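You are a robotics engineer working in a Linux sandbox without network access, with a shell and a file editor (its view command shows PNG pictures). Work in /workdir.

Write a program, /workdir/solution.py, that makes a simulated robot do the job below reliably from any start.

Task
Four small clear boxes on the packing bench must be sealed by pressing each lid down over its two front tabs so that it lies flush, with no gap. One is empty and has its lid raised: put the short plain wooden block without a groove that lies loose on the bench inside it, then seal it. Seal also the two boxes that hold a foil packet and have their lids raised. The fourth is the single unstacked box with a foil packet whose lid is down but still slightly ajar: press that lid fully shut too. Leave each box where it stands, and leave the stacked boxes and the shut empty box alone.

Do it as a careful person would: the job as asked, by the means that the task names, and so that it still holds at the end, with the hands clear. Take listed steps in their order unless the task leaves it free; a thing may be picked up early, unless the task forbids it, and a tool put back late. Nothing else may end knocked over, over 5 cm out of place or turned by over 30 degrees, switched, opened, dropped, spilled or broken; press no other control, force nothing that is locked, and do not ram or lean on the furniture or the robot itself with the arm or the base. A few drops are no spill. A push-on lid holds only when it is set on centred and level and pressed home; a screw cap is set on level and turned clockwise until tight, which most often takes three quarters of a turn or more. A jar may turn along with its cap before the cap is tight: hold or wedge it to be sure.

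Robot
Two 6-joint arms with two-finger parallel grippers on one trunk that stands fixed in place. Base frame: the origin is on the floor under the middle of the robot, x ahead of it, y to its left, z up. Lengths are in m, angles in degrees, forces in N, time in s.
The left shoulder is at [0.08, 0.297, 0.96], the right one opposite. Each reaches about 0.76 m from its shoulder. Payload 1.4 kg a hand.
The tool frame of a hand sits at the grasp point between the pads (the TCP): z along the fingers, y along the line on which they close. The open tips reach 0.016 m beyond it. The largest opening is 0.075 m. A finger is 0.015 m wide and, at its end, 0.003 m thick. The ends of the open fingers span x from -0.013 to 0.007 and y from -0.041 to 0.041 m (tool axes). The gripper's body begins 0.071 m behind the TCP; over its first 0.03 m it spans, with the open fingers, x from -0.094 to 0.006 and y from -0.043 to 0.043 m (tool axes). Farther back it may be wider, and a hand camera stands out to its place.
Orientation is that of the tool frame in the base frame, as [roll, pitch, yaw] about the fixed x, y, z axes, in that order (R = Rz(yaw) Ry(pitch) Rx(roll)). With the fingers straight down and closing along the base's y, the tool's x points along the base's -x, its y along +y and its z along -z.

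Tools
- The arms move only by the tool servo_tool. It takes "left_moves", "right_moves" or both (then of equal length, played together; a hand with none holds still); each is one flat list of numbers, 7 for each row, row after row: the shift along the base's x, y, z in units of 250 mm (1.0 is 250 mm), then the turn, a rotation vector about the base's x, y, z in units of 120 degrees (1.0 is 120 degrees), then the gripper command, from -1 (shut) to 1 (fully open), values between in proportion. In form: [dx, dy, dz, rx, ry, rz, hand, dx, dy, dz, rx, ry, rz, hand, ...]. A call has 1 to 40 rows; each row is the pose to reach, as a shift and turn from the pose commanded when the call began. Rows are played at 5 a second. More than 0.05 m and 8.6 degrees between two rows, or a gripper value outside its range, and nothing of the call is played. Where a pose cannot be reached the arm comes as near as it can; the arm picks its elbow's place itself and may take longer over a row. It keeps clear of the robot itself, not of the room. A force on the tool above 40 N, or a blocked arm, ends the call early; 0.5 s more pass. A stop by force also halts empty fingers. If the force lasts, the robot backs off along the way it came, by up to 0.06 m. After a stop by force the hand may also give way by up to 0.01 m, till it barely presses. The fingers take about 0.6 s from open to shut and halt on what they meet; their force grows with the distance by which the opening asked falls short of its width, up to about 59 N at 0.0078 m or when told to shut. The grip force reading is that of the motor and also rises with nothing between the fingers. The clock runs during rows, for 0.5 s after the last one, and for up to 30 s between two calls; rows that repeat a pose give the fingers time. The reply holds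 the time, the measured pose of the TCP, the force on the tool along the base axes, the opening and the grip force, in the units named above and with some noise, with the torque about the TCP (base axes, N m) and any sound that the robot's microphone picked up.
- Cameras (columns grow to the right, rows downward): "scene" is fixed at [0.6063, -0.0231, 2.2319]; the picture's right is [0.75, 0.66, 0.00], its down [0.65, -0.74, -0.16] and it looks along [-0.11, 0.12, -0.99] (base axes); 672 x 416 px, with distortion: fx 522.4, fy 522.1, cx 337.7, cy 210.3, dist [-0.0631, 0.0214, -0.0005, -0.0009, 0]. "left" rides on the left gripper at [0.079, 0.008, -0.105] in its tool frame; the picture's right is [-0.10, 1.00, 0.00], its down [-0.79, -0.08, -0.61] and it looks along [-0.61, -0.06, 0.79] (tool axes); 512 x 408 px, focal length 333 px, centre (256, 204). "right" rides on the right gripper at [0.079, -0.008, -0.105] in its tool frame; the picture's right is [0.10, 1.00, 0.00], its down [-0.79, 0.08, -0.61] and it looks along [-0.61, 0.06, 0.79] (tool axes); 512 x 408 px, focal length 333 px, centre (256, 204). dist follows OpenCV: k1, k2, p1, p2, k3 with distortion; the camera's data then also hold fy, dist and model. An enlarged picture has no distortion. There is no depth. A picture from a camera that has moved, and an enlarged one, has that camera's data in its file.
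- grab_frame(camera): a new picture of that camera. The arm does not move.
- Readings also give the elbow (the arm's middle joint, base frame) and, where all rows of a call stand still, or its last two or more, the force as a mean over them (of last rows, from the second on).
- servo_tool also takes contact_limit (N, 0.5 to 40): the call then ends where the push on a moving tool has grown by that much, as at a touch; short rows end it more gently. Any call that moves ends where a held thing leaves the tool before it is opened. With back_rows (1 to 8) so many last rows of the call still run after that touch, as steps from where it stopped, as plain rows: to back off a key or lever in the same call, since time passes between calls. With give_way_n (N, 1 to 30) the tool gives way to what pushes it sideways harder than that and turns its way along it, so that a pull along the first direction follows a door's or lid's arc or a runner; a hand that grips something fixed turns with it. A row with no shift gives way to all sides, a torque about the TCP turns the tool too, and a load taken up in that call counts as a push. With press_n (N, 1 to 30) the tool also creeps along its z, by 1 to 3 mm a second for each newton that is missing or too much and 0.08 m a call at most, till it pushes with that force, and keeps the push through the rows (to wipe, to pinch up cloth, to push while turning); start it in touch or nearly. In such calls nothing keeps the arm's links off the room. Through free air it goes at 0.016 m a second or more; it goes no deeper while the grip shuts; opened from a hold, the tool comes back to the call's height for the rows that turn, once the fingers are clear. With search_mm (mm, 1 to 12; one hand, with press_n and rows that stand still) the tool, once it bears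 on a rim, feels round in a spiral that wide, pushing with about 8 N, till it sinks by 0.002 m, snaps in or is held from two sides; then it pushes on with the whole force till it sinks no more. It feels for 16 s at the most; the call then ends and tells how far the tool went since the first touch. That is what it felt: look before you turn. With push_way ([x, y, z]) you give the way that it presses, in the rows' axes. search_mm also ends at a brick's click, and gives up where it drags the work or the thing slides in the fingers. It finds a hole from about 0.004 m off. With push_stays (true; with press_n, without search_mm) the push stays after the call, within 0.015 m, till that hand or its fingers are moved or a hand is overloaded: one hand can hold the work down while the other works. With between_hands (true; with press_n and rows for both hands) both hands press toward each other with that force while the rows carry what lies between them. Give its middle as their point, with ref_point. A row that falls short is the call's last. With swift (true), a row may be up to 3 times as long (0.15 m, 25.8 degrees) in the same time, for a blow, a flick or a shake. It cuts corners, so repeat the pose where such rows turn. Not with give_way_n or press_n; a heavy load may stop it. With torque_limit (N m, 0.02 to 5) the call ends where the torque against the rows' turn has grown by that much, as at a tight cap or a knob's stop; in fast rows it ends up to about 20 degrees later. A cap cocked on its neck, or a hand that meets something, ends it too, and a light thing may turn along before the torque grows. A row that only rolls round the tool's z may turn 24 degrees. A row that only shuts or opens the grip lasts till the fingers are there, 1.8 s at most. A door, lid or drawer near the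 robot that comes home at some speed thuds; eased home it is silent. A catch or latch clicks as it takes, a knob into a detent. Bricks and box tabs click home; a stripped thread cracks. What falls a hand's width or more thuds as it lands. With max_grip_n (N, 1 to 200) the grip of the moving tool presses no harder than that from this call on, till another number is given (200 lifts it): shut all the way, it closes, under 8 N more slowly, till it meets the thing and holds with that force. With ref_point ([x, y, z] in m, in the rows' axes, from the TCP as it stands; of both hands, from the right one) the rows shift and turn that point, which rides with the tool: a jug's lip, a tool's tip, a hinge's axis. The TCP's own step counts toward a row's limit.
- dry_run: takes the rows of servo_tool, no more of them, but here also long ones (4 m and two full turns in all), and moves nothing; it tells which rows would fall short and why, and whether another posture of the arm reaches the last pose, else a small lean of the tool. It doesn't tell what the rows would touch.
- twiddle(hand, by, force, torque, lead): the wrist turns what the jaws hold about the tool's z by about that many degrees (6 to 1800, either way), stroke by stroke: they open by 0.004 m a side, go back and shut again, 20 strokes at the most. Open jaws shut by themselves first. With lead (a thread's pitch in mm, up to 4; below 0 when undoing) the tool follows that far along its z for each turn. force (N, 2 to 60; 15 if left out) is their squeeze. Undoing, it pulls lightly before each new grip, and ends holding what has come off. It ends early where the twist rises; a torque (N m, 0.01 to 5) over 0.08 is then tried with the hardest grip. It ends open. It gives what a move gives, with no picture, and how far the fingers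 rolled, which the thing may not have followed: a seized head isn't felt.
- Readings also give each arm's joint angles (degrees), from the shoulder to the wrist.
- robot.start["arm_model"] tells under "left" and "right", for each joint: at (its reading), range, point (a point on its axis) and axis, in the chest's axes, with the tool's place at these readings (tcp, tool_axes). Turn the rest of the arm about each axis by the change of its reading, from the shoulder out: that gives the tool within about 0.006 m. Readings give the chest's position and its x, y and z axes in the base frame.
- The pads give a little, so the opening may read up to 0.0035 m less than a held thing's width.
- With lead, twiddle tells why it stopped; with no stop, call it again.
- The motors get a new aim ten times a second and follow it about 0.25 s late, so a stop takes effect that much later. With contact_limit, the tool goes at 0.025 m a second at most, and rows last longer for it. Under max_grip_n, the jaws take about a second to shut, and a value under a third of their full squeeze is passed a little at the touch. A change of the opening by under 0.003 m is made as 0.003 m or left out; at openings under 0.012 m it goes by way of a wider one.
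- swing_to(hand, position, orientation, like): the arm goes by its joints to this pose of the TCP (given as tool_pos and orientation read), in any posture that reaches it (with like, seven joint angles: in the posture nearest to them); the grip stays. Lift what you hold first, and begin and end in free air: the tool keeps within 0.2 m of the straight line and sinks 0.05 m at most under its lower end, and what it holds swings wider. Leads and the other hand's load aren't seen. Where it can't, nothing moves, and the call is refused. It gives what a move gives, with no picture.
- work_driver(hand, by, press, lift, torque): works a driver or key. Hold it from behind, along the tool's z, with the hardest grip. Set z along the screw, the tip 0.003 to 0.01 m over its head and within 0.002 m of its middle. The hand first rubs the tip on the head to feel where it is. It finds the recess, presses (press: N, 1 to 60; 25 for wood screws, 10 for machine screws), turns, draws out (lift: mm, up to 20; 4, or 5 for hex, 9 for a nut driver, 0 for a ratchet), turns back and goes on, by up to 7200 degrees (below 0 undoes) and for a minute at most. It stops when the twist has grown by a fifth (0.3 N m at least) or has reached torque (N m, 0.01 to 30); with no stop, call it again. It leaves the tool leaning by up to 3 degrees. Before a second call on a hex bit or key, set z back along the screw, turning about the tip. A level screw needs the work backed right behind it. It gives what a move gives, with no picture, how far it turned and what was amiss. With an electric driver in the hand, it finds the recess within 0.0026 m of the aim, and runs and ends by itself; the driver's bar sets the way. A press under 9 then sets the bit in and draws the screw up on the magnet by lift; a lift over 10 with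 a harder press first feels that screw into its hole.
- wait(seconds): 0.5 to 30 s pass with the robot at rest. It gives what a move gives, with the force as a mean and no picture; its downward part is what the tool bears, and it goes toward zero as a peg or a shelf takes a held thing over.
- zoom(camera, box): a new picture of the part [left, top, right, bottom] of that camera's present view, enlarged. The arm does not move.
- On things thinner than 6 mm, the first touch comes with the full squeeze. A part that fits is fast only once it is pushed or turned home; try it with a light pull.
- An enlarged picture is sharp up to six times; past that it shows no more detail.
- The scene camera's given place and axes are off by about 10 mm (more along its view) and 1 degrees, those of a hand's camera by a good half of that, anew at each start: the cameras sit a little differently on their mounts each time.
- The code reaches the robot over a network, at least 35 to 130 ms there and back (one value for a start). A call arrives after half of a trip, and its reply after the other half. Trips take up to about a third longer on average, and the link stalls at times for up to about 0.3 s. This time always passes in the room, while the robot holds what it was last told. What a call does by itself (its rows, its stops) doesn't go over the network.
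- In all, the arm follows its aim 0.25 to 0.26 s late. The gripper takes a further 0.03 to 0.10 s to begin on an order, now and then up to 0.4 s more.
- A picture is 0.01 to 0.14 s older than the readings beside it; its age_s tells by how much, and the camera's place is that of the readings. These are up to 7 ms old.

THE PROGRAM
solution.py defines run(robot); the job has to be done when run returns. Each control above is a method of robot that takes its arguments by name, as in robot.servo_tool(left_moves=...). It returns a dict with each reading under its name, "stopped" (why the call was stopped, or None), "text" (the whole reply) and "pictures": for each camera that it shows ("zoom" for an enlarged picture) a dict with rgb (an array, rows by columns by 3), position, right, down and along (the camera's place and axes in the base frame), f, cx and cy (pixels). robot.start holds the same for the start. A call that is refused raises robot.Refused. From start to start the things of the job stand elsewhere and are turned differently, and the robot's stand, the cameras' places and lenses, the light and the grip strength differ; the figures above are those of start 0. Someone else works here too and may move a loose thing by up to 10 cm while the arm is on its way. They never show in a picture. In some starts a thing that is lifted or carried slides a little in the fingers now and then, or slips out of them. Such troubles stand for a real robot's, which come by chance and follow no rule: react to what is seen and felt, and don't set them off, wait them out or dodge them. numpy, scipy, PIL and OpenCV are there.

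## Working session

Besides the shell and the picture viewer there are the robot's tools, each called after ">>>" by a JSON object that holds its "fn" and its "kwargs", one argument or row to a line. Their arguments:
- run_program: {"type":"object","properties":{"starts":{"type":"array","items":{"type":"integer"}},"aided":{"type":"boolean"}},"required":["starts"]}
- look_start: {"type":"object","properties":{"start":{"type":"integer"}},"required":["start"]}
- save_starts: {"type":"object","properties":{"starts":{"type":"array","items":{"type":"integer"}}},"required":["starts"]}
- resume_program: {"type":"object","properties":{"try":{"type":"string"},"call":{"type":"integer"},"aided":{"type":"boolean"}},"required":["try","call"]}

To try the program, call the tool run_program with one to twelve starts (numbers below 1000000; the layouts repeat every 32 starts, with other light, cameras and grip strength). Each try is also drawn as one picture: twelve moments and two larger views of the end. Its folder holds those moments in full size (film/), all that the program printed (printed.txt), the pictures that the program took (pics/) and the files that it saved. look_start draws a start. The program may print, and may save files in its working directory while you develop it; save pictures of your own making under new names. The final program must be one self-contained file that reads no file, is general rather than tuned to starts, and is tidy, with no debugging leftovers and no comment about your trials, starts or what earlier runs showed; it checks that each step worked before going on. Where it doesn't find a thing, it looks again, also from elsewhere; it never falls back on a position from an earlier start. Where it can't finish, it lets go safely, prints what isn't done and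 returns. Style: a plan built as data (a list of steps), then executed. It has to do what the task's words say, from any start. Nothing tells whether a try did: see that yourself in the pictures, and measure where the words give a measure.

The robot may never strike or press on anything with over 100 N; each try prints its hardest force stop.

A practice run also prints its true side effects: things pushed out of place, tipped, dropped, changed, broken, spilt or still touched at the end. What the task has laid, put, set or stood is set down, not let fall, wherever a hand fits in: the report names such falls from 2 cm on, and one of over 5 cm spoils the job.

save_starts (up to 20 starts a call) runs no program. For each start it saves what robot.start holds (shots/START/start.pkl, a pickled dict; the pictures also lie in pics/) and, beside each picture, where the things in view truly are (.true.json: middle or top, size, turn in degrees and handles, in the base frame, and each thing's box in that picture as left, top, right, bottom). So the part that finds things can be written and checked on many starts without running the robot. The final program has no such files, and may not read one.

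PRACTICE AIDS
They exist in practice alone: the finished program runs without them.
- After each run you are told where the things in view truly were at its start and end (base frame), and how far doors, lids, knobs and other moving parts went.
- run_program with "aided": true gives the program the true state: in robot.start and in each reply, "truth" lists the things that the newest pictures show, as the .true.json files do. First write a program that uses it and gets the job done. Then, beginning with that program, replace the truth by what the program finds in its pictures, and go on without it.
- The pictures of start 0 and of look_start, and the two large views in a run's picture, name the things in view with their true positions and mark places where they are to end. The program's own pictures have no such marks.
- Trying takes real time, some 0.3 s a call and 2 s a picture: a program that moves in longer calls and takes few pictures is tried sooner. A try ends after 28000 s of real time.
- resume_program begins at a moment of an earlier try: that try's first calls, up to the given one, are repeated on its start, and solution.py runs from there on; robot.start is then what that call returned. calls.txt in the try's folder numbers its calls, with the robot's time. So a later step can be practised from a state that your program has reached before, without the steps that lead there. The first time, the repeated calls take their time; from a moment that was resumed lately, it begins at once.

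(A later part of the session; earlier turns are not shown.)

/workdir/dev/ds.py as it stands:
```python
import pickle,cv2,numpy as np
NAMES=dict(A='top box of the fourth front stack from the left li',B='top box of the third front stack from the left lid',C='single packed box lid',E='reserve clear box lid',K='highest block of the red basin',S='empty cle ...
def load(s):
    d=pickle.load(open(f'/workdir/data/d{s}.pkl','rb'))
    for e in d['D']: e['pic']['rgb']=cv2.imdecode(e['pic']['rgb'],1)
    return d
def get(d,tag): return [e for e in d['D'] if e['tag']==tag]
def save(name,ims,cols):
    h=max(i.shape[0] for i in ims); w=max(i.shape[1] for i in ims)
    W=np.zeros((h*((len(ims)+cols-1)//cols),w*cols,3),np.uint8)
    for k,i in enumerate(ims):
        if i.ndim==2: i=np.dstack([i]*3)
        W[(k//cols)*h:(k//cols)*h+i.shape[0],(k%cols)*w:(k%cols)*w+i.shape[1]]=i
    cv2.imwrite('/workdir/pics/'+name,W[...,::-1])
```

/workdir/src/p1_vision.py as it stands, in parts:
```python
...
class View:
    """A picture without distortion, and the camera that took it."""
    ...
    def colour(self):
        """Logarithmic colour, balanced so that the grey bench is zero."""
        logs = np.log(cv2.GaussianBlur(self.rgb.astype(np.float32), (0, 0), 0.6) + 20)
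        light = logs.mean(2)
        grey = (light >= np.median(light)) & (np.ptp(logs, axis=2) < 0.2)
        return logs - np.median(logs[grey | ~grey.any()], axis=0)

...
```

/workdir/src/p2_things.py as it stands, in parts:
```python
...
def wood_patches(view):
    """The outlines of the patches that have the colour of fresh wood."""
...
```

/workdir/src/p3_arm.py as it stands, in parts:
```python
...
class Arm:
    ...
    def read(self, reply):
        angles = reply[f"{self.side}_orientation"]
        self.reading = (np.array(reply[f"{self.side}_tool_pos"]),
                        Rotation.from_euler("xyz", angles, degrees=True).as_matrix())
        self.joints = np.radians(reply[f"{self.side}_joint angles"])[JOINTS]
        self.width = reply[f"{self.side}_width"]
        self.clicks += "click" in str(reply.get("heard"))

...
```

```bash
cd /workdir && cat src/p5_job.py; cat dev/harness.py; cat dev/ed.py
```

```text
# ---------------------------------------------------------------- the steps

AREA = (0.08, 1.1, -0.75, 0.8)              # x and y limits of what is searched from above
PIXEL = 0.0012                              # size of a pixel in the view from above
CARRY_HEIGHT = BENCH + 0.058                # of the block's middle: just clear of a rim
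PRESS_FORCES = (11, 15, 19, 23, 27, 32)     # N
WRIST_LAG = 22.5 * DEG                      # with a wrist much farther behind, the robot ends the push
PRESS_RADII = (0.074, 0.079, 0.074, 0.08)   # nearer to the front edge, a push would tip the box
SEEING_NOISE = np.r_[0.008, 0.008, 0.004, np.array([0.7, 0.7, 1.0]) * DEG]


class Job:
    """The two arms, what is known about the things on the bench, and the steps that act on them."""

    def __init__(self, robot):
        self.robot = robot
        self.arms = [Arm(robot, side) for side in ("left", "right")]
        self.boxes, self.block = [], None

    def solids(self, but=None):
        return [DECK] + [solid for box in self.boxes if box is not but for solid in box.body() + box.cover()]

    def take_arm(self, choose):
        """The arm whose choice is the cheaper one, with the other arm out of its way."""
        costs = [choose(arm).cost + 0.3 * (arm.place == "parked") for arm in self.arms]
        if min(costs) >= IMPOSSIBLE:
            raise Trouble("it is out of reach")
        arm, other = self.arms[::1 if costs[0] <= costs[1] else -1]
        other.park()
        return arm

    # Looking

    def view_from_above(self, extra_tiles=0):
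        """Enlarged pieces of the overhead picture, joined into one view straight down."""
        for arm in self.arms:
            arm.park()
        scene = View(self.robot.start["pictures"]["scene"])
        near, far, right, left = AREA
        x, y, z = scene.position
        size = int((left - right) / PIXEL), int((far - near) / PIXEL)
        view = View(dict(rgb=np.zeros((size[1], size[0], 3), np.uint8), position=scene.position,
                         right=[0, -1, 0], down=[-1, 0, 0], along=-UP,
                         f=(z - BENCH - RIM) / PIXEL, cx=(left - y) / PIXEL, cy=(far - x) / PIXEL))
        places = grid((far - near) / 2, (left - right) / 2, BENCH, 0.03) + [(far + near) / 2, (left + right) / 2, 0]
        places = places[self.distance(places) < 0.95]
        count = int(np.ceil(np.median((places - scene.position) @ scene.axes[:, 2]) / scene.focal / 0.0013))
        whole = np.array(scene.rgb.shape[1::-1])
        tile = whole / (count + extra_tiles)
        cells, hits = np.unique(scene.project(places) // tile, axis=0, return_counts=True)
        for corner in cells[hits > 3] * tile:
            if np.all(corner >= 0) and np.all(corner < whole - 1):
                limits = np.clip([corner - [6, 4], corner + tile + [6, 4]], 0, whole).astype(int)
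                view.paste(View(self.robot.zoom(camera="scene", box=limits.ravel().tolist())["pictures"]["zoom"]))
        return view

    def distance(self, points):
        """The level distance from the nearer arm's base."""
        return np.min([np.linalg.norm((points - arm.linkage.base)[..., :2], axis=-1) for arm in self.arms], axis=0)

    def loose_block(self, view):
        blocks = [block for block in find_blocks(view) if block.misfit < 0.003 and self.distance(block.middle) < 0.72]
        return min(blocks, key=lambda block: block.misfit, default=None)

    def survey(self):
        """Find the block and the boxes of the job: the empty open one, two open ones with foil, the ajar one."""
        for extra_tiles in range(3):
            view = self.view_from_above(extra_tiles)
            single = [box for box in find_boxes(view)
                      if box.score > 0.8 and crowding(view, box) < 0.12 and self.distance(box.middle) < 0.85]
            empty = [box for box in single if box.raised and not box.foil][:1]
            filled = [box for box in single if box.raised and box.foil][:2]
            ajar = [box for box in single if box.foil and not box.raised][:1]
            self.boxes, self.block = empty + filled + ajar, self.loose_block(view)
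            if len(self.boxes) == 4 and self.block:
                break
        for box in self.boxes:
            box.middle = view.on_level(view.project(box.middle), BENCH + RIM)
            if not box.raised:
                box.lid = AJAR
                box.yaw += np.pi * (box.axes[:, 0] @ box.middle < 0)
        return empty, filled, ajar

    def inspect(self, arm, box):
        """Measure a box with the hand's camera; its being level on the bench also calibrates the arm."""
        used = []
        for _ in range(3):
            lookout = choose_lookout(arm, box, used)
            used.append(lookout.detail)
            arm.travel(*lookout.pose(), OPEN)
            view = arm.look(sharp=True)
            doubt = arm.uncertainty(box.middle, SEEING_NOISE)
            match, pose = fit_box(view, box, doubt)
            if covered(view, Box(pose[:3], *pose[5:])) == box.raised:
                match, pose = fit_box(view, replace(box, lid=AJAR if box.raised else UPRIGHT), doubt)
            if match > 0.16:
                discrepancy = pose[:6] - np.r_[box.middle[:2], BENCH + RIM, 0, 0, box.yaw]
                noise = np.where(abs(discrepancy) > 3 * doubt, 10, 1) * SEEING_NOISE
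                pose[:6] -= arm.learn(pose[:3], discrepancy, noise)
                box.middle, box.yaw, box.lid = pose[:3], pose[5], pose[6]
                arm.place = box
                return view
        raise Trouble("the hand's camera does not show the box")

    def sight_block(self, arm):
        """Take a new picture of the block; tells whether the whole of it was seen."""
        blocks = [block for block in find_blocks(arm.look())
                  if block.misfit < 0.012 and np.linalg.norm(block.middle - self.block.middle) < 0.15]
        if not blocks:
            raise Trouble("the block is not where it was")
        self.block = min(blocks, key=lambda block: block.misfit)
        return self.block.misfit < 0.002

    @staticmethod
    def sight_held(arm, held):
        """Where the block now sits in the fingers, in tool axes."""
        view = arm.look()
        if not 0.016 < arm.width < 0.03:
            raise Trouble("the block is not in the fingers")
        position, axes = arm.pose()
        middle = position + axes @ held.middle
        for patch in wood_patches(view):
            if cv2.pointPolygonTest(patch, view.project(middle).tolist(), False) > 0:
                block = fit_block(view, patch, middle, axes @ held.axes, [0.015, 0.001, 0.004], [1e-6, 8 * DEG, 1e-6])
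                if block.misfit < 0.001:
                    return Block((block.middle - position) @ axes, axes.T @ block.axes, block.misfit)
        return held

    # Moving the block

    def pick_block(self, arm, box):
        """Close in on the block, with a new picture at every stage, and grip it."""
        stages = (0.15, 0.05, 0.0)
        stage = 0
        for _ in range(10):
            grasp = choose_grasp(arm, self.block, box, self.solids(box))
            hover = grasp.pose(stages[stage] * backing_off(grasp.axes))
            position, axes = arm.pose()
            turning = np.linalg.norm(turn_of(grasp.axes @ axes.T))
            if stage == 0 or turning > 30 * DEG or np.linalg.norm((hover[0] - position)[:2]) > 0.04:
                arm.travel(*hover, OPEN)
            if stage > 0:
                arm.glide(hover, opening=OPEN)
            before = self.block
            if not self.sight_block(arm):
                stage = 0
            elif stage == 0 or np.linalg.norm(self.block.middle - before.middle) > 0.015:
                stage = 1
            else:
                twist = turn(UP * wrap(bearing(self.block.axes[:, 0]) - bearing(before.axes[:, 0]), np.pi))
                position, axes = self.block.middle + twist @ (grasp.position - before.middle), twist @ grasp.axes
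                arm.glide((position + 0.035 * backing_off(axes), axes), opening=AROUND_BLOCK)
                for way_back in (0.024, 0.01, 0.0):
                    arm.edge_to(position + way_back * backing_off(axes), axes)
                before = self.block
                self.sight_block(arm)
                if np.linalg.norm((self.block.middle - before.middle)[:2]) < 0.012:
                    arm.grip(SHUT)
                    return self.sight_held(arm, grasp.detail)
                arm.glide(hover)
                stage = 0
        raise Trouble("the block could not be lined up")

    def lay_block(self, arm, box, held):
        """Carry the block low to the box's front, in under the lid and down onto its floor."""
        def at_carry_height(position, axes):
            return position + UP * (CARRY_HEIGHT - (position + axes @ held.middle)[2]), axes

        laying = choose_laying(arm, box, held, self.solids(box))
        in_front = at_carry_height(*laying.pose(-0.075 * box.axes[:, 0]))
        arm.glide(*choose_route(arm, box, held, at_carry_height(*arm.pose()), in_front, self.solids(box)))
        held = self.sight_held(arm, held)
        laying = choose_laying(arm, box, held, self.solids(box), 45 * DEG)
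        arm.glide(at_carry_height(*laying.pose()))
        held = self.sight_held(arm, held)
        laying = choose_laying(arm, box, held, self.solids(box), 45 * DEG)
        for height in (0.028, 0.012, 0.0):
            arm.edge_to(*laying.pose(height * UP))
        arm.grip(OFF_BLOCK)
        arm.glide(laying.pose(0.02 * UP - 0.05 * laying.axes[:, 2]),
                  laying.pose(0.04 * UP - 0.08 * laying.axes[:, 2] - 0.02 * box.axes[:, 0]))

    def put_block_in(self, box, attempt):
        def inside(view):
            return any(block.misfit < 0.004 and lies_in(block, box) for block in find_blocks(view))

        arm = self.take_arm(lambda arm: choose_grasp(arm, self.block, box, self.solids(box)))
        if not inside(self.inspect(arm, box)):
            self.lay_block(arm, box, self.pick_block(arm, box))
            if not inside(self.inspect(arm, box)):
                raise Trouble("the block is not seen in the box")

    # Shutting a lid

    def lower_lid(self, box, attempt):
        """Push the raised lid over from behind and follow it down."""
        arm = self.take_arm(lambda arm: choose_sweep(arm, box, self.solids(box)))
        if arm.place is not box:
            self.inspect(arm, box)
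        if not box.raised:
            return
        sweep = choose_sweep(arm, box, self.solids(box))
        arm.travel(*sweep.pose(), SHUT)
        arm.glide(sweep.pose(0.045 * UP))
        for height in (0.03, 0.0):
            arm.edge_to(*sweep.pose(height * UP))
        arm.glide(*[(box.on_lid(angle, SWEEP_RADIUS, sweep.detail, 0.003) - sweep.axes @ TIP, sweep.axes)
                    for angle in np.linspace(box.lid, 15 * DEG, 8)], speed=0.05)
        arm = self.take_arm(lambda arm: choose_press(arm, replace(box, lid=AJAR), PRESS_RADII[0], self.solids(box)))
        self.inspect(arm, box)
        if box.raised:
            raise Trouble("the lid is still raised")

    @staticmethod
    def bear_down(arm, clicks, wrist_lag):
        """Wind up the joints' springs for a push straight down, harder and harder till something clicks."""
        touch = arm.tip()
        give = -arm.leverage(touch)[2, :6] / STIFFNESS      # radians for each newton
        rest = arm.joints + FRICTION * np.sign(give)
        try:
            for force in np.unique(np.minimum(PRESS_FORCES, wrist_lag / abs(give).max())):
                if arm.clicks == clicks and np.linalg.norm((arm.tip() - touch)[:2]) < 0.012:
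                    arm.follow([rest + force * give], 0.235)
            arm.follow([rest], 0.235)
        except Trouble as trouble:
            print(trouble)

    def press_lid(self, box, attempt):
        """Set the shut fingertips on the lid and press till its tabs click."""
        radius = PRESS_RADII[attempt]
        arm = self.take_arm(lambda arm: choose_press(arm, box, radius, self.solids(box)))
        if arm.place is not box:
            self.inspect(arm, box)
        if box.raised:
            self.lower_lid(box, attempt)
        press = choose_press(arm, box, radius, self.solids(box))
        clicks = arm.clicks
        arm.travel(*press.pose(), SHUT)
        arm.glide(press.pose(0.035 * UP))
        for height in (0.02, 0.007):
            arm.edge_to(*press.pose(height * UP))
        arm.edge_to(*press.pose(-0.003 * UP))
        self.bear_down(arm, clicks, WRIST_LAG * (1.35 if attempt else 1.0))
        position, axes = arm.pose()
        arm.glide((position + 0.04 * UP, axes))
        if arm.clicks == clicks:
            raise Trouble("the tabs did not click")
        box.lid = 0.0


# ---------------------------------------------------------------- the plan

@dataclass
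class Step:
    what: str
    action: object
    box: Box


def make_plan(job):
    empty, filled, ajar = job.survey()
    plan = [Step("put the block into the empty box", job.put_block_in, box) for box in empty]
    for name, box in zip(("the empty box", "the first open box with foil", "the second open box with foil"),
                         empty + sorted(filled, key=lambda box: box.middle[1])):
        plan += [Step(f"lower the lid of {name}", job.lower_lid, box), Step(f"press the lid of {name}", job.press_lid, box)]
    return plan + [Step("press the lid of the ajar box", job.press_lid, box) for box in ajar]


def run(robot):
    job = Job(robot)
    failed = []
    for step in make_plan(job):
        if any(other.box is step.box for other in failed):
            failed.append(step)
            continue
        for attempt in range(len(PRESS_RADII)):
            try:
                step.action(step.box, attempt)
                print("done:", step.what)
                break
            except Trouble as trouble:
                print(f"could not {step.what}: {trouble}")
                if step.action == job.put_block_in:
                    job.block = job.loose_block(job.view_from_above()) or job.block
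        else:
            failed.append(step)
    for arm in job.arms:
        arm.park()
    for step in failed:
        print("not done:", step.what)

# ======== DEV HARNESS
import pickle, time, traceback
np.set_printoptions(precision=3,suppress=True,linewidth=250)
_N=dict(A='top box of the fourth front stack from the left li',B='top box of the third front stack from the left lid',C='single packed box lid',E='reserve clear box lid',K='highest block of the red basin')
_STOP=0; _C=[]; _TT={}; _D=[]; _LOG=open('log.txt','w'); _S={}; _T=[0]
def log(*a): print('%5.1f'%_T[0],*a,file=_LOG,flush=True)
def mm(v): return np.round(np.asarray(v)*1000).astype(int)
def dg(v): return np.round(np.asarray(v)/DEG,1)
def tx(k):
    t=_TT.get(_N[k])
    if not t: return None
    back=np.cross(unit(t['axis']),UP); return np.r_[np.array(t['pivot'])-.052*back,0,0,bearing(back),np.radians(t['now'])]
def nm(box):
    c=[k for k in 'ABCE' if tx(k) is not None and np.linalg.norm((tx(k)[:3]-box.middle)[:2])<.1]; return c[0] if c else '?'
class _R:
    def __init__(s,r): s.r=r; s.start=r.start; s.Refused=r.Refused; s.keep(r.start)
    def keep(s,o):
        _T[0]=o.get('t',_T[0]); _S['last']=o
        for t in o.get('truth',[]):
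            k=t['name']+('#top' if 'top' in t else ''); old=_TT.get(k); f='pivot' if 'pivot' in t else 'centre'
            if k in _N.values():
                ref=_S.setdefault('ref'+k,t[f]); _S.setdefault('first'+k,t)
                if np.linalg.norm(np.array(ref)-t[f])>.0025: log('   MOVED',[a for a in _N if _N[a]==k][0],mm(np.array(t[f])-ref),'z',t[f][2]); _S['ref'+k]=t[f]
            _TT[k]=t
        if o.get('heard') or o.get('stopped'): log('   HEARD',o.get('heard'),'STOP',o.get('stopped'))
    def __getattr__(s,n):
        def f(**kw):
            t0=time.time(); o=getattr(s.r,n)(**kw); s.keep(o)
            _C.append((n,kw,{k:v for k,v in o.items() if k not in('pictures','truth')},time.time()-t0))
            ex=[l for l in o.get('text','').split('\n') if l.strip() and 'joints allow' not in l and not l.startswith(('t:','left_','right_','chest','heard','stops so','stopped in'))]
            if ex and n=='servo_tool': log('   TEXT',' | '.join(ex)[:400])
            if _STOP and o.get('t',0)>_STOP: raise KeyboardInterrupt
            return o
        return f
def _pic(v): return dict(rgb=cv2.imencode('.png',v.rgb)[1],position=v.position,right=v.axes[:,0],down=v.axes[:,1],along=v.axes[:,2],f=v.focal,cx=v.centre[0]+.5,cy=v.centre[1]+.5)
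def _wrap(owner,name,after):
    f=owner[name] if isinstance(owner,dict) else getattr(owner,name)
    def g(*a,**k):
        o=f(*a,**k); after(o,*a,**k); return o
    if isinstance(owner,dict): owner[name]=g
    else: setattr(owner,name,staticmethod(g) if isinstance(owner.__dict__[name],staticmethod) else g)
def _fit(o,view,box,doubt):
    k=nm(box); _D.append(dict(tag='look'+k,pic=_pic(view),box=dict(vars(box)),doubt=doubt,x=o[1].copy(),sc=o[0],true=None if k=='?' else tx(k)))
    fb=Box(o[1][:3],o[1][5],0); ring=grid(.045,.069,0); ring=ring[(abs(ring[:,0])>.036)|(abs(ring[:,1])>.06)]
    log('fit',k,'tint %.3f'%np.median(view.sample(view.tint,fb.points(ring))),'%.2f'%o[0],'d',mm(o[1][:3]-box.middle),dg(o[1][3:6]-[0,0,box.yaw]),'lid',dg(o[1][6]),'dist %.2f'%np.linalg.norm(view.position-box.middle),'dep %.0f'%(np.arcsin(unit(view.position-box.middle)[2])/DEG))
_wrap(globals(),'fit_box',_fit)
def _ins(o,job,arm,box,*a,**kw):
    k=nm(box); log('  insp',arm.side,'err',None if k=='?' else (mm(box.middle-tx(k)[:3]),float(dg(wrap(box.yaw-tx(k)[5]))),float(dg(tx(k)[6]))),'dq',dg(arm.errors[:6]),mm(arm.errors[6:]),'mount',mm(arm.camera.shift))
_wrap(Job,'inspect',_ins)
def _fb(o,view):
    t=_TT.get(_N['K']); _D.append(dict(tag='top' if view.rgb.shape[1]>1000 else 'blocks',pic=_pic(view),true=t,TT=dict(_TT)))
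    log('blocks',[(mm(b.middle-(t['centre'] if t else 0)).tolist(),float(dg(wrap(bearing(b.axes[:,0])-(t['yaw']*DEG if t else 0),np.pi))),round(float(b.misfit)*1000,1)) for b in o])
_wrap(globals(),'find_blocks',_fb)
_wrap(globals(),'find_boxes',lambda o,v:[log('box',nm(b),b.middle,dg(wrap(b.yaw)),dg(b.lid),'%.2f'%b.score,b.foil,'%.2f'%crowding(v,b)) for b in o[:7]])
_wrap(Job,'sight_held',lambda o,arm,held:log('held',mm(o.middle),'change',mm(o.middle-held.middle),dg(turn_of(o.axes@held.axes.T)),'misfit %.1f'%(o.misfit*1000),'w',arm.width))
_wrap(Arm,'edge_to',lambda o,a,p,R:log('  edge',a.side,p,'off',mm(a.pose()[0]-p),dg(turn_of(a.pose()[1]@R.T)),'tilt %.0f'%(np.arccos(min(1,-R[2,2]))/DEG),'lag',dg(a.ordered-a.joints),'F',_S['last'].get(a.side+'_force')))
def _fol(o,a,w,speed=.2,*x,**k):
    if speed==.235: log('  push tip',mm(a.tip()),'q',dg(a.joints),'lag',dg(a.ordered-a.joints),'F',_S['last'].get(a.side+'_force'),[float(dg(tx(k)[6])) for k in 'EBAC' if tx(k) is not None])
_wrap(Arm,'follow',_fol)
_run=run; _print=print
def run(robot):
    t=time.time(); c=time.process_time()
    def pr(*a,**k):
        if 'file' in k: return _print(*a,**k)
        log('>>',*a)
        if a[0]!='done:': _print(*a)
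    globals()['print']=pr
    try: _run(_R(robot))
    except BaseException: _print(traceback.format_exc()[-700:])
    _print('END',{k:(float(dg(tx(k)[6])),int(1000*np.linalg.norm(np.array(_TT[_N[k]]['pivot'])-_S['first'+_N[k]]['pivot']))) for k in 'EBAC' if tx(k) is not None})
    pickle.dump(dict(D=_D,TT=_TT,C=_C),open('data.pkl','wb')); _print('real %.0f cpu %.0f'%(time.time()-t,time.process_time()-c))
def sub(f,pairs):
    s=open(f).read()
    for a,b in pairs:
        if isinstance(a,tuple):
            i=s.index(a[0]); j=s.index(a[1],i) if a[1] else len(s); s=s[:i]+b+s[j:]
        else:
            assert s.count(a)==1,(a,s.count(a)); s=s.replace(a,b)
    open(f,'w').write(s)
```

```bash
cd /workdir && cat dev/t_wood.py dev/lib.py; ls runs; ls data; ls runs/014_start3/pics | tr '\n' ' '; nproc
```

```text
exec(open('/workdir/dev/lib.py').read())
ims=[]
for f in sys.argv[1:]:
    rgb=cv2.imread(f)[...,::-1].copy(); v=View(dict(rgb=rgb,position=[0,0,0],right=[1,0,0],down=[0,1,0],along=[0,0,1],f=333,cx=256,cy=204))
    im=rgb.copy()
    for p in wood_patches(v): cv2.polylines(im,[np.int32(p)],True,(255,0,0),1)
    ims.append(im[:300,120:400])
    if '032' in f:
        for r in range(150,250,10): c=v.colour[r,262]; print(r,rgb[r,262],c,'g-b %.2f r-g %.2f'%(c[1]-c[2],c[0]-c[1]))
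        for col in range(215,240,4): c=v.colour[220,col]; print('col',col,rgb[220,col],c,'g-b %.2f r-g %.2f'%(c[1]-c[2],c[0]-c[1]))
        c=v.colour[20,10]; print('carton',rgb[20,10],c,'g-b %.2f r-g %.2f'%(c[1]-c[2],c[0]-c[1]))
save('m0.png',ims,5)
import glob,sys
sys.path.insert(0,'/workdir/dev')
for f in sorted(glob.glob('/workdir/src/p*.py')): exec(compile(open(f).read(),f,'exec'))
from ds import *
np.set_printoptions(precision=3,suppress=True,linewidth=200)
def true_x(d,k):
    t=d['TT'][NAMES[k]]; back=np.cross(unit(t['axis']),UP)
    return np.r_[np.array(t['pivot'])-.052*back,0,0,np.arctan2(back[1],back[0]),np.radians(t['now'])]
def draw(v,x,im=None,sc=1,O=None,col=(255,0,0)):
    if im is None: im=cv2.resize(v.rgb,None,fx=sc,fy=sc,interpolation=cv2.INTER_CUBIC)
    O=O or FILLED_OUTLINE
    for p,l in zip((v.project(O.at(x[None])[0][0])+.5)*sc-.5,O.on_lid): cv2.circle(im,tuple(np.round(p).astype(int).tolist()),1 if sc>1 else 0,(0,160,255) if l else col,-1)
    return im
def top0(tiles,res=.0012):
    pos=np.array(tiles[0]['position']); x0,x1,y0,y1=.08,1.1,-.7,.8
    w,h=int((y1-y0)/res),int((x1-x0)/res)
    v=View(dict(rgb=np.zeros((h,w,3),np.uint8),position=pos,right=[0,-1,0],down=[-1,0,0],along=[0,0,-1],f=(pos[2]-.787)/res,cx=(y1-pos[1])/res,cy=(x1-pos[0])/res))
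    for t in tiles: cv2.warpPerspective(t['rgb'],v.matrix()@np.linalg.inv(View(t).matrix()),(w,h),v.rgb,cv2.INTER_LINEAR,cv2.BORDER_TRANSPARENT)
    return v
003_start6
004_start6
005_start6
006_start3
007_start3
008_start0
008_start15
008_start21
008_start22
008_start3
008_start9
009_start3
010_start35
010_start46
010_start54
011_start22
011_start4
012_start22
012_start4
013_start4
014_start22
014_start25
014_start3
014_start9
015_start3
015_start9
d0.pkl
d15.pkl
d21.pkl
d22.pkl
d3.pkl
d35.pkl
d46.pkl
d54.pkl
d9.pkl
r006
r007
r012_22.pkl
r012_4.pkl
r013_4.pkl
r014_22.pkl
r014_25.pkl
r014_3.pkl
r014_9.pkl
r015_3.pkl
r015_9.pkl
000_left.json 000_left.png 000_right.json 000_right.png 000_scene.json 000_scene.png 004_zoom.json 004_zoom.png 005_zoom.json 005_zoom.png 006_zoom.json 006_zoom.png 007_zoom.json 007_zoom.png 008_zoom.json 008_zoom.png 009_zoom.json 009_zoom.png 010_zoom.json 010_zoom.png 011_zoom.json 011_zoom.png 014_right.json 014_right.png 017_right.json 017_right.png 019_right.json 019_right.png 025_right.json 025_right.png 030_right.json 030_right.png 032_right.json 032_right.png 038_right.json 038_right.png 043_right.json 043_right.png 045_right.json 045_right.png 051_right.json 051_right.png 056_right.json 056_right.png 058_right.json 058_right.png 064_right.json 064_right.png 069_right.json 069_right.png 071_right.json 071_right.png 077_right.json 077_right.png 083_zoom.json 083_zoom.png 084_zoom.json 084_zoom.png 085_zoom.json 085_zoom.png 086_zoom.json 086_zoom.png 087_zoom.json 087_zoom.png 088_zoom.json 088_zoom.png 089_zoom.json 089_zoom.png 090_zoom.json 090_zoom.png 093_right.json 093_right.png 095_right.json 095_right.png 098_right.json 098_right.png 103_right.json 103_right.png 108_right.json 108_right.png 110_right.json 110_right.png 116_right.json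 116_right.png 121_right.json 121_right.png 123_right.json 123_right.png 129_right.json 129_right.png 133_right.json 133_right.png 136_right.json 136_right.png 141_right.json 141_right.png 146_right.json 146_right.png 148_right.json 148_right.png 154_right.json 154_right.png 158_zoom.json 158_zoom.png 159_zoom.json 159_zoom.png 161_zoom.json 161_zoom.png 162_zoom.json 162_zoom.png 163_zoom.json 163_zoom.png 164_zoom.json 164_zoom.png 165_zoom.json 165_zoom.png 166_zoom.json 166_zoom.png 168_right.json 168_right.png 171_right.json 171_right.png 173_right.json 173_right.png 178_right.json 178_right.png 183_right.json 183_right.png 185_right.json 185_right.png 190_right.json 190_right.png 195_right.json 195_right.png 197_right.json 197_right.png 202_right.json 202_right.png 207_right.json 207_right.png 209_right.json 209_right.png 214_right.json 214_right.png 219_right.json 219_right.png 221_right.json 221_right.png 226_right.json 226_right.png 231_zoom.json 231_zoom.png 232_zoom.json 232_zoom.png 233_zoom.json 233_zoom.png 234_zoom.json 234_zoom.png 235_zoom.json 235_zoom.png 236_zoom.json 236_zoom.png 237_zoom.json 237_zoom.png 238_zoom.json 238_zoom.png 240_right.json 240_right.png 242_right.json 242_right.png 245_right.json 245_right.png 250_right.json 250_right.png 254_right.json 254_right.png 256_right.json 256_right.png 262_right.json 262_right.png 266_right.json 266_right.png 268_right.json 268_right.png 274_right.json 274_right.png 276_right.json 276_right.png 278_right.json 278_right.png 280_right.json 280_right.png 289_right.json 289_right.png 297_right.json 297_right.png 314_left.json 314_left.png 322_left.json 322_left.png 339_left.json 339_left.png 348_left.json 348_left.png 362_left.json 362_left.png 2
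```

View /workdir/pics/m0.png

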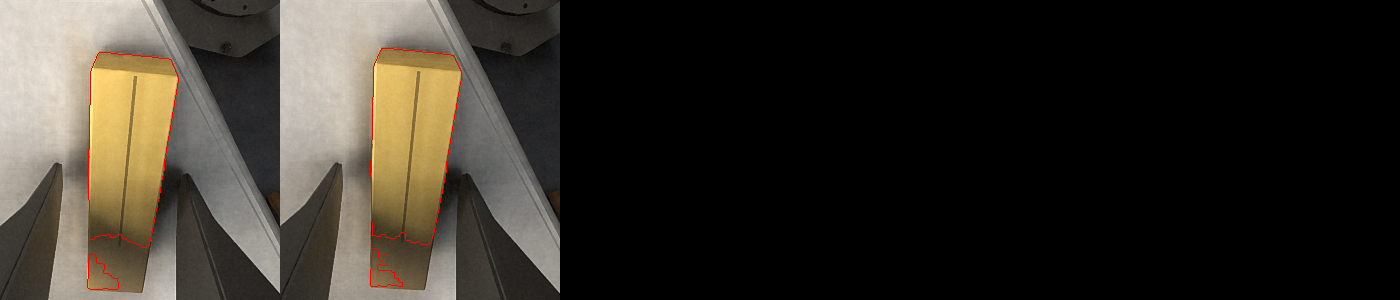

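```bash
cd /workdir && python3 dev/t_wood.py runs/014_start3/pics/032_right.png runs/014_start3/pics/030_right.png; python3 - <<'E'
import json
t=json.load(open('/workdir/shots/3/pics/000_scene.true.json'))
t=t if isinstance(t,list) else t.get('things',t)
for x in t: print({k:v for k,v in x.items() if k in('name','centre','size','yaw','top')})
E
```

```text
150 [226 188 108] [ 0.113 -0.022 -0.462] g-b 0.44 r-g 0.13
160 [158 131  77] [-0.169 -0.294 -0.675] g-b 0.38 r-g 0.12
170 [84 78 60] [-0.661 -0.699 -0.867] g-b 0.17 r-g 0.04
180 [87 84 80] [-0.697 -0.689 -0.697] g-b 0.01 r-g -0.01
190 [97 97 91] [-0.613 -0.581 -0.579] g-b -0.00 r-g -0.03
200 [118 116 111] [-0.436 -0.421 -0.415] g-b -0.01 r-g -0.01
210 [175 168 162] [-0.087 -0.089 -0.078] g-b -0.01 r-g 0.00
220 [186 181 172] [-0.042 -0.032 -0.034] g-b 0.00 r-g -0.01
230 [190 184 174] [-0.022 -0.015 -0.018] g-b 0.00 r-g -0.01
240 [196 193 183] [0.007 0.022 0.019] g-b 0.00 r-g -0.02
col 215 [230 188 108] [ 0.151  0.    -0.446] g-b 0.45 r-g 0.15
col 219 [227 187 108] [ 0.137 -0.005 -0.441] g-b 0.44 r-g 0.14
col 223 [230 190 110] [ 0.151  0.012 -0.425] g-b 0.44 r-g 0.14
col 227 [227 187 107] [ 0.142  0.001 -0.44 ] g-b 0.44 r-g 0.14
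col 231 [228 187 106] [ 0.147  0.002 -0.448] g-b 0.45 r-g 0.15
col 235 [237 195 113] [ 0.175  0.032 -0.41 ] g-b 0.44 r-g 0.14
col 239 [230 188 106] [ 0.159  0.01  -0.447] g-b 0.46 r-g 0.15
carton [224 218 208] [0.13  0.142 0.146] g-b -0.00 r-g -0.01
{'name': 'highest block of the red basin', 'centre': [0.25, -0.011, 0.771], 'size': [0.095, 0.025, 0.022], 'yaw': 52.0}
{'name': 'reserve clear box', 'top': [0.408, -0.107, 0.763], 'size': [0.139, 0.088], 'yaw': -92.0}
{'name': 'reserve clear box lid', 'centre': [0.462, -0.108, 0.841]}
{'name': 'top box of the fourth front stack from the left li', 'centre': [0.458, 0.34, 0.841]}
{'name': 'top box of the third front stack from the left lid', 'centre': [0.437, 0.12, 0.841]}
{'name': 'single packed box lid', 'centre': [0.83, 0.156, 0.801]}
{'name': 'boxed foil packet', 'centre': [0.385, 0.12, 0.775], 'size': [0.136, 0.074, 0.023], 'yaw': -90.0}
{'name': 'top box of the third front stack from the left', 'centre': [0.386, 0.12, 0.773], 'size': [0.151, 0.104, 0.027], 'yaw': -90.0}
{'name': 'boxed foil packet', 'centre': [0.412, 0.34, 0.775], 'size': [0.136, 0.074, 0.023], 'yaw': -90.0}
{'name': 'top box of the fourth front stack from the left', 'centre': [0.407, 0.34, 0.773], 'size': [0.151, 0.104, 0.027], 'yaw': -90.0}
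{'name': 'reserve clear box', 'centre': [0.406, -0.107, 0.773], 'size': [0.151, 0.104, 0.027], 'yaw': -92.0}
{'name': 'square foil scrap', 'centre': [0.516, -0.072, 0.763]}
{'name': 'long foil scrap', 'centre': [0.491, 0.425, 0.761]}
{'name': 'loose foil packet', 'centre': [0.544, -0.007, 0.771], 'size': [0.136, 0.074, 0.023], 'yaw': -1.0}
{'name': 'teal flowered mat', 'centre': [0.603, 0.273, 0.762]}
{'name': 'blue flowered mat', 'centre': [0.601, 0.122, 0.762]}
```

View /workdir/start0/pics/000_scene.png

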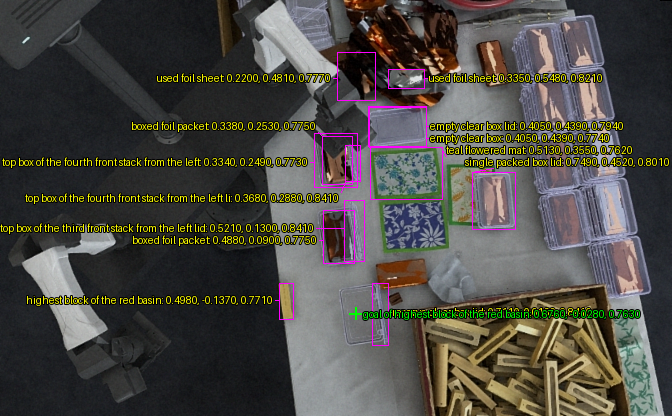

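```bash
cd /workdir && cat > dev/t_wood2.py <<'E'
exec(open('/workdir/dev/lib.py').read())
import json
fs=[]
for r in ['012_start4','012_start22','014_start22','014_start25','014_start3','014_start9']:
    c=[]
    for f in sorted(glob.glob(f'/workdir/runs/{r}/pics/*t.png')):
        rgb=cv2.imread(f)[...,::-1].copy(); v=View(dict(rgb=rgb,position=[0,0,0],right=[1,0,0],down=[0,1,0],along=[0,0,1],f=333,cx=256,cy=204))
        a=max([cv2.contourArea(p) for p in wood_patches(v) if cv2.pointPolygonTest(p,(250.,190.),True)>-25] or [0])
        if a>8000: c.append((f,v))
    print(r,len(c)); fs+=c[:2]
ims=[];ims2=[]
for f,v in fs:
    im=v.rgb.copy()
    for p in wood_patches(v): cv2.polylines(im,[np.int32(p)],True,(255,0,0),1)
    y=v.colour[...,1]-v.colour[...,2]
    ims.append(im[20:340,130:380]); ims.append(cv2.applyColorMap(np.uint8(np.clip(y/.4,0,1)*255),cv2.COLORMAP_JET)[20:340,130:380,::-1].copy())
save('m0.png',ims,8)
pickle.dump([f for f,v in fs],open('/tmp/woodfs.pkl','wb'))
E
python3 dev/t_wood2.py
```

```text
012_start4 5
012_start22 5
014_start22 5
014_start25 4
014_start3 39
014_start9 5
```

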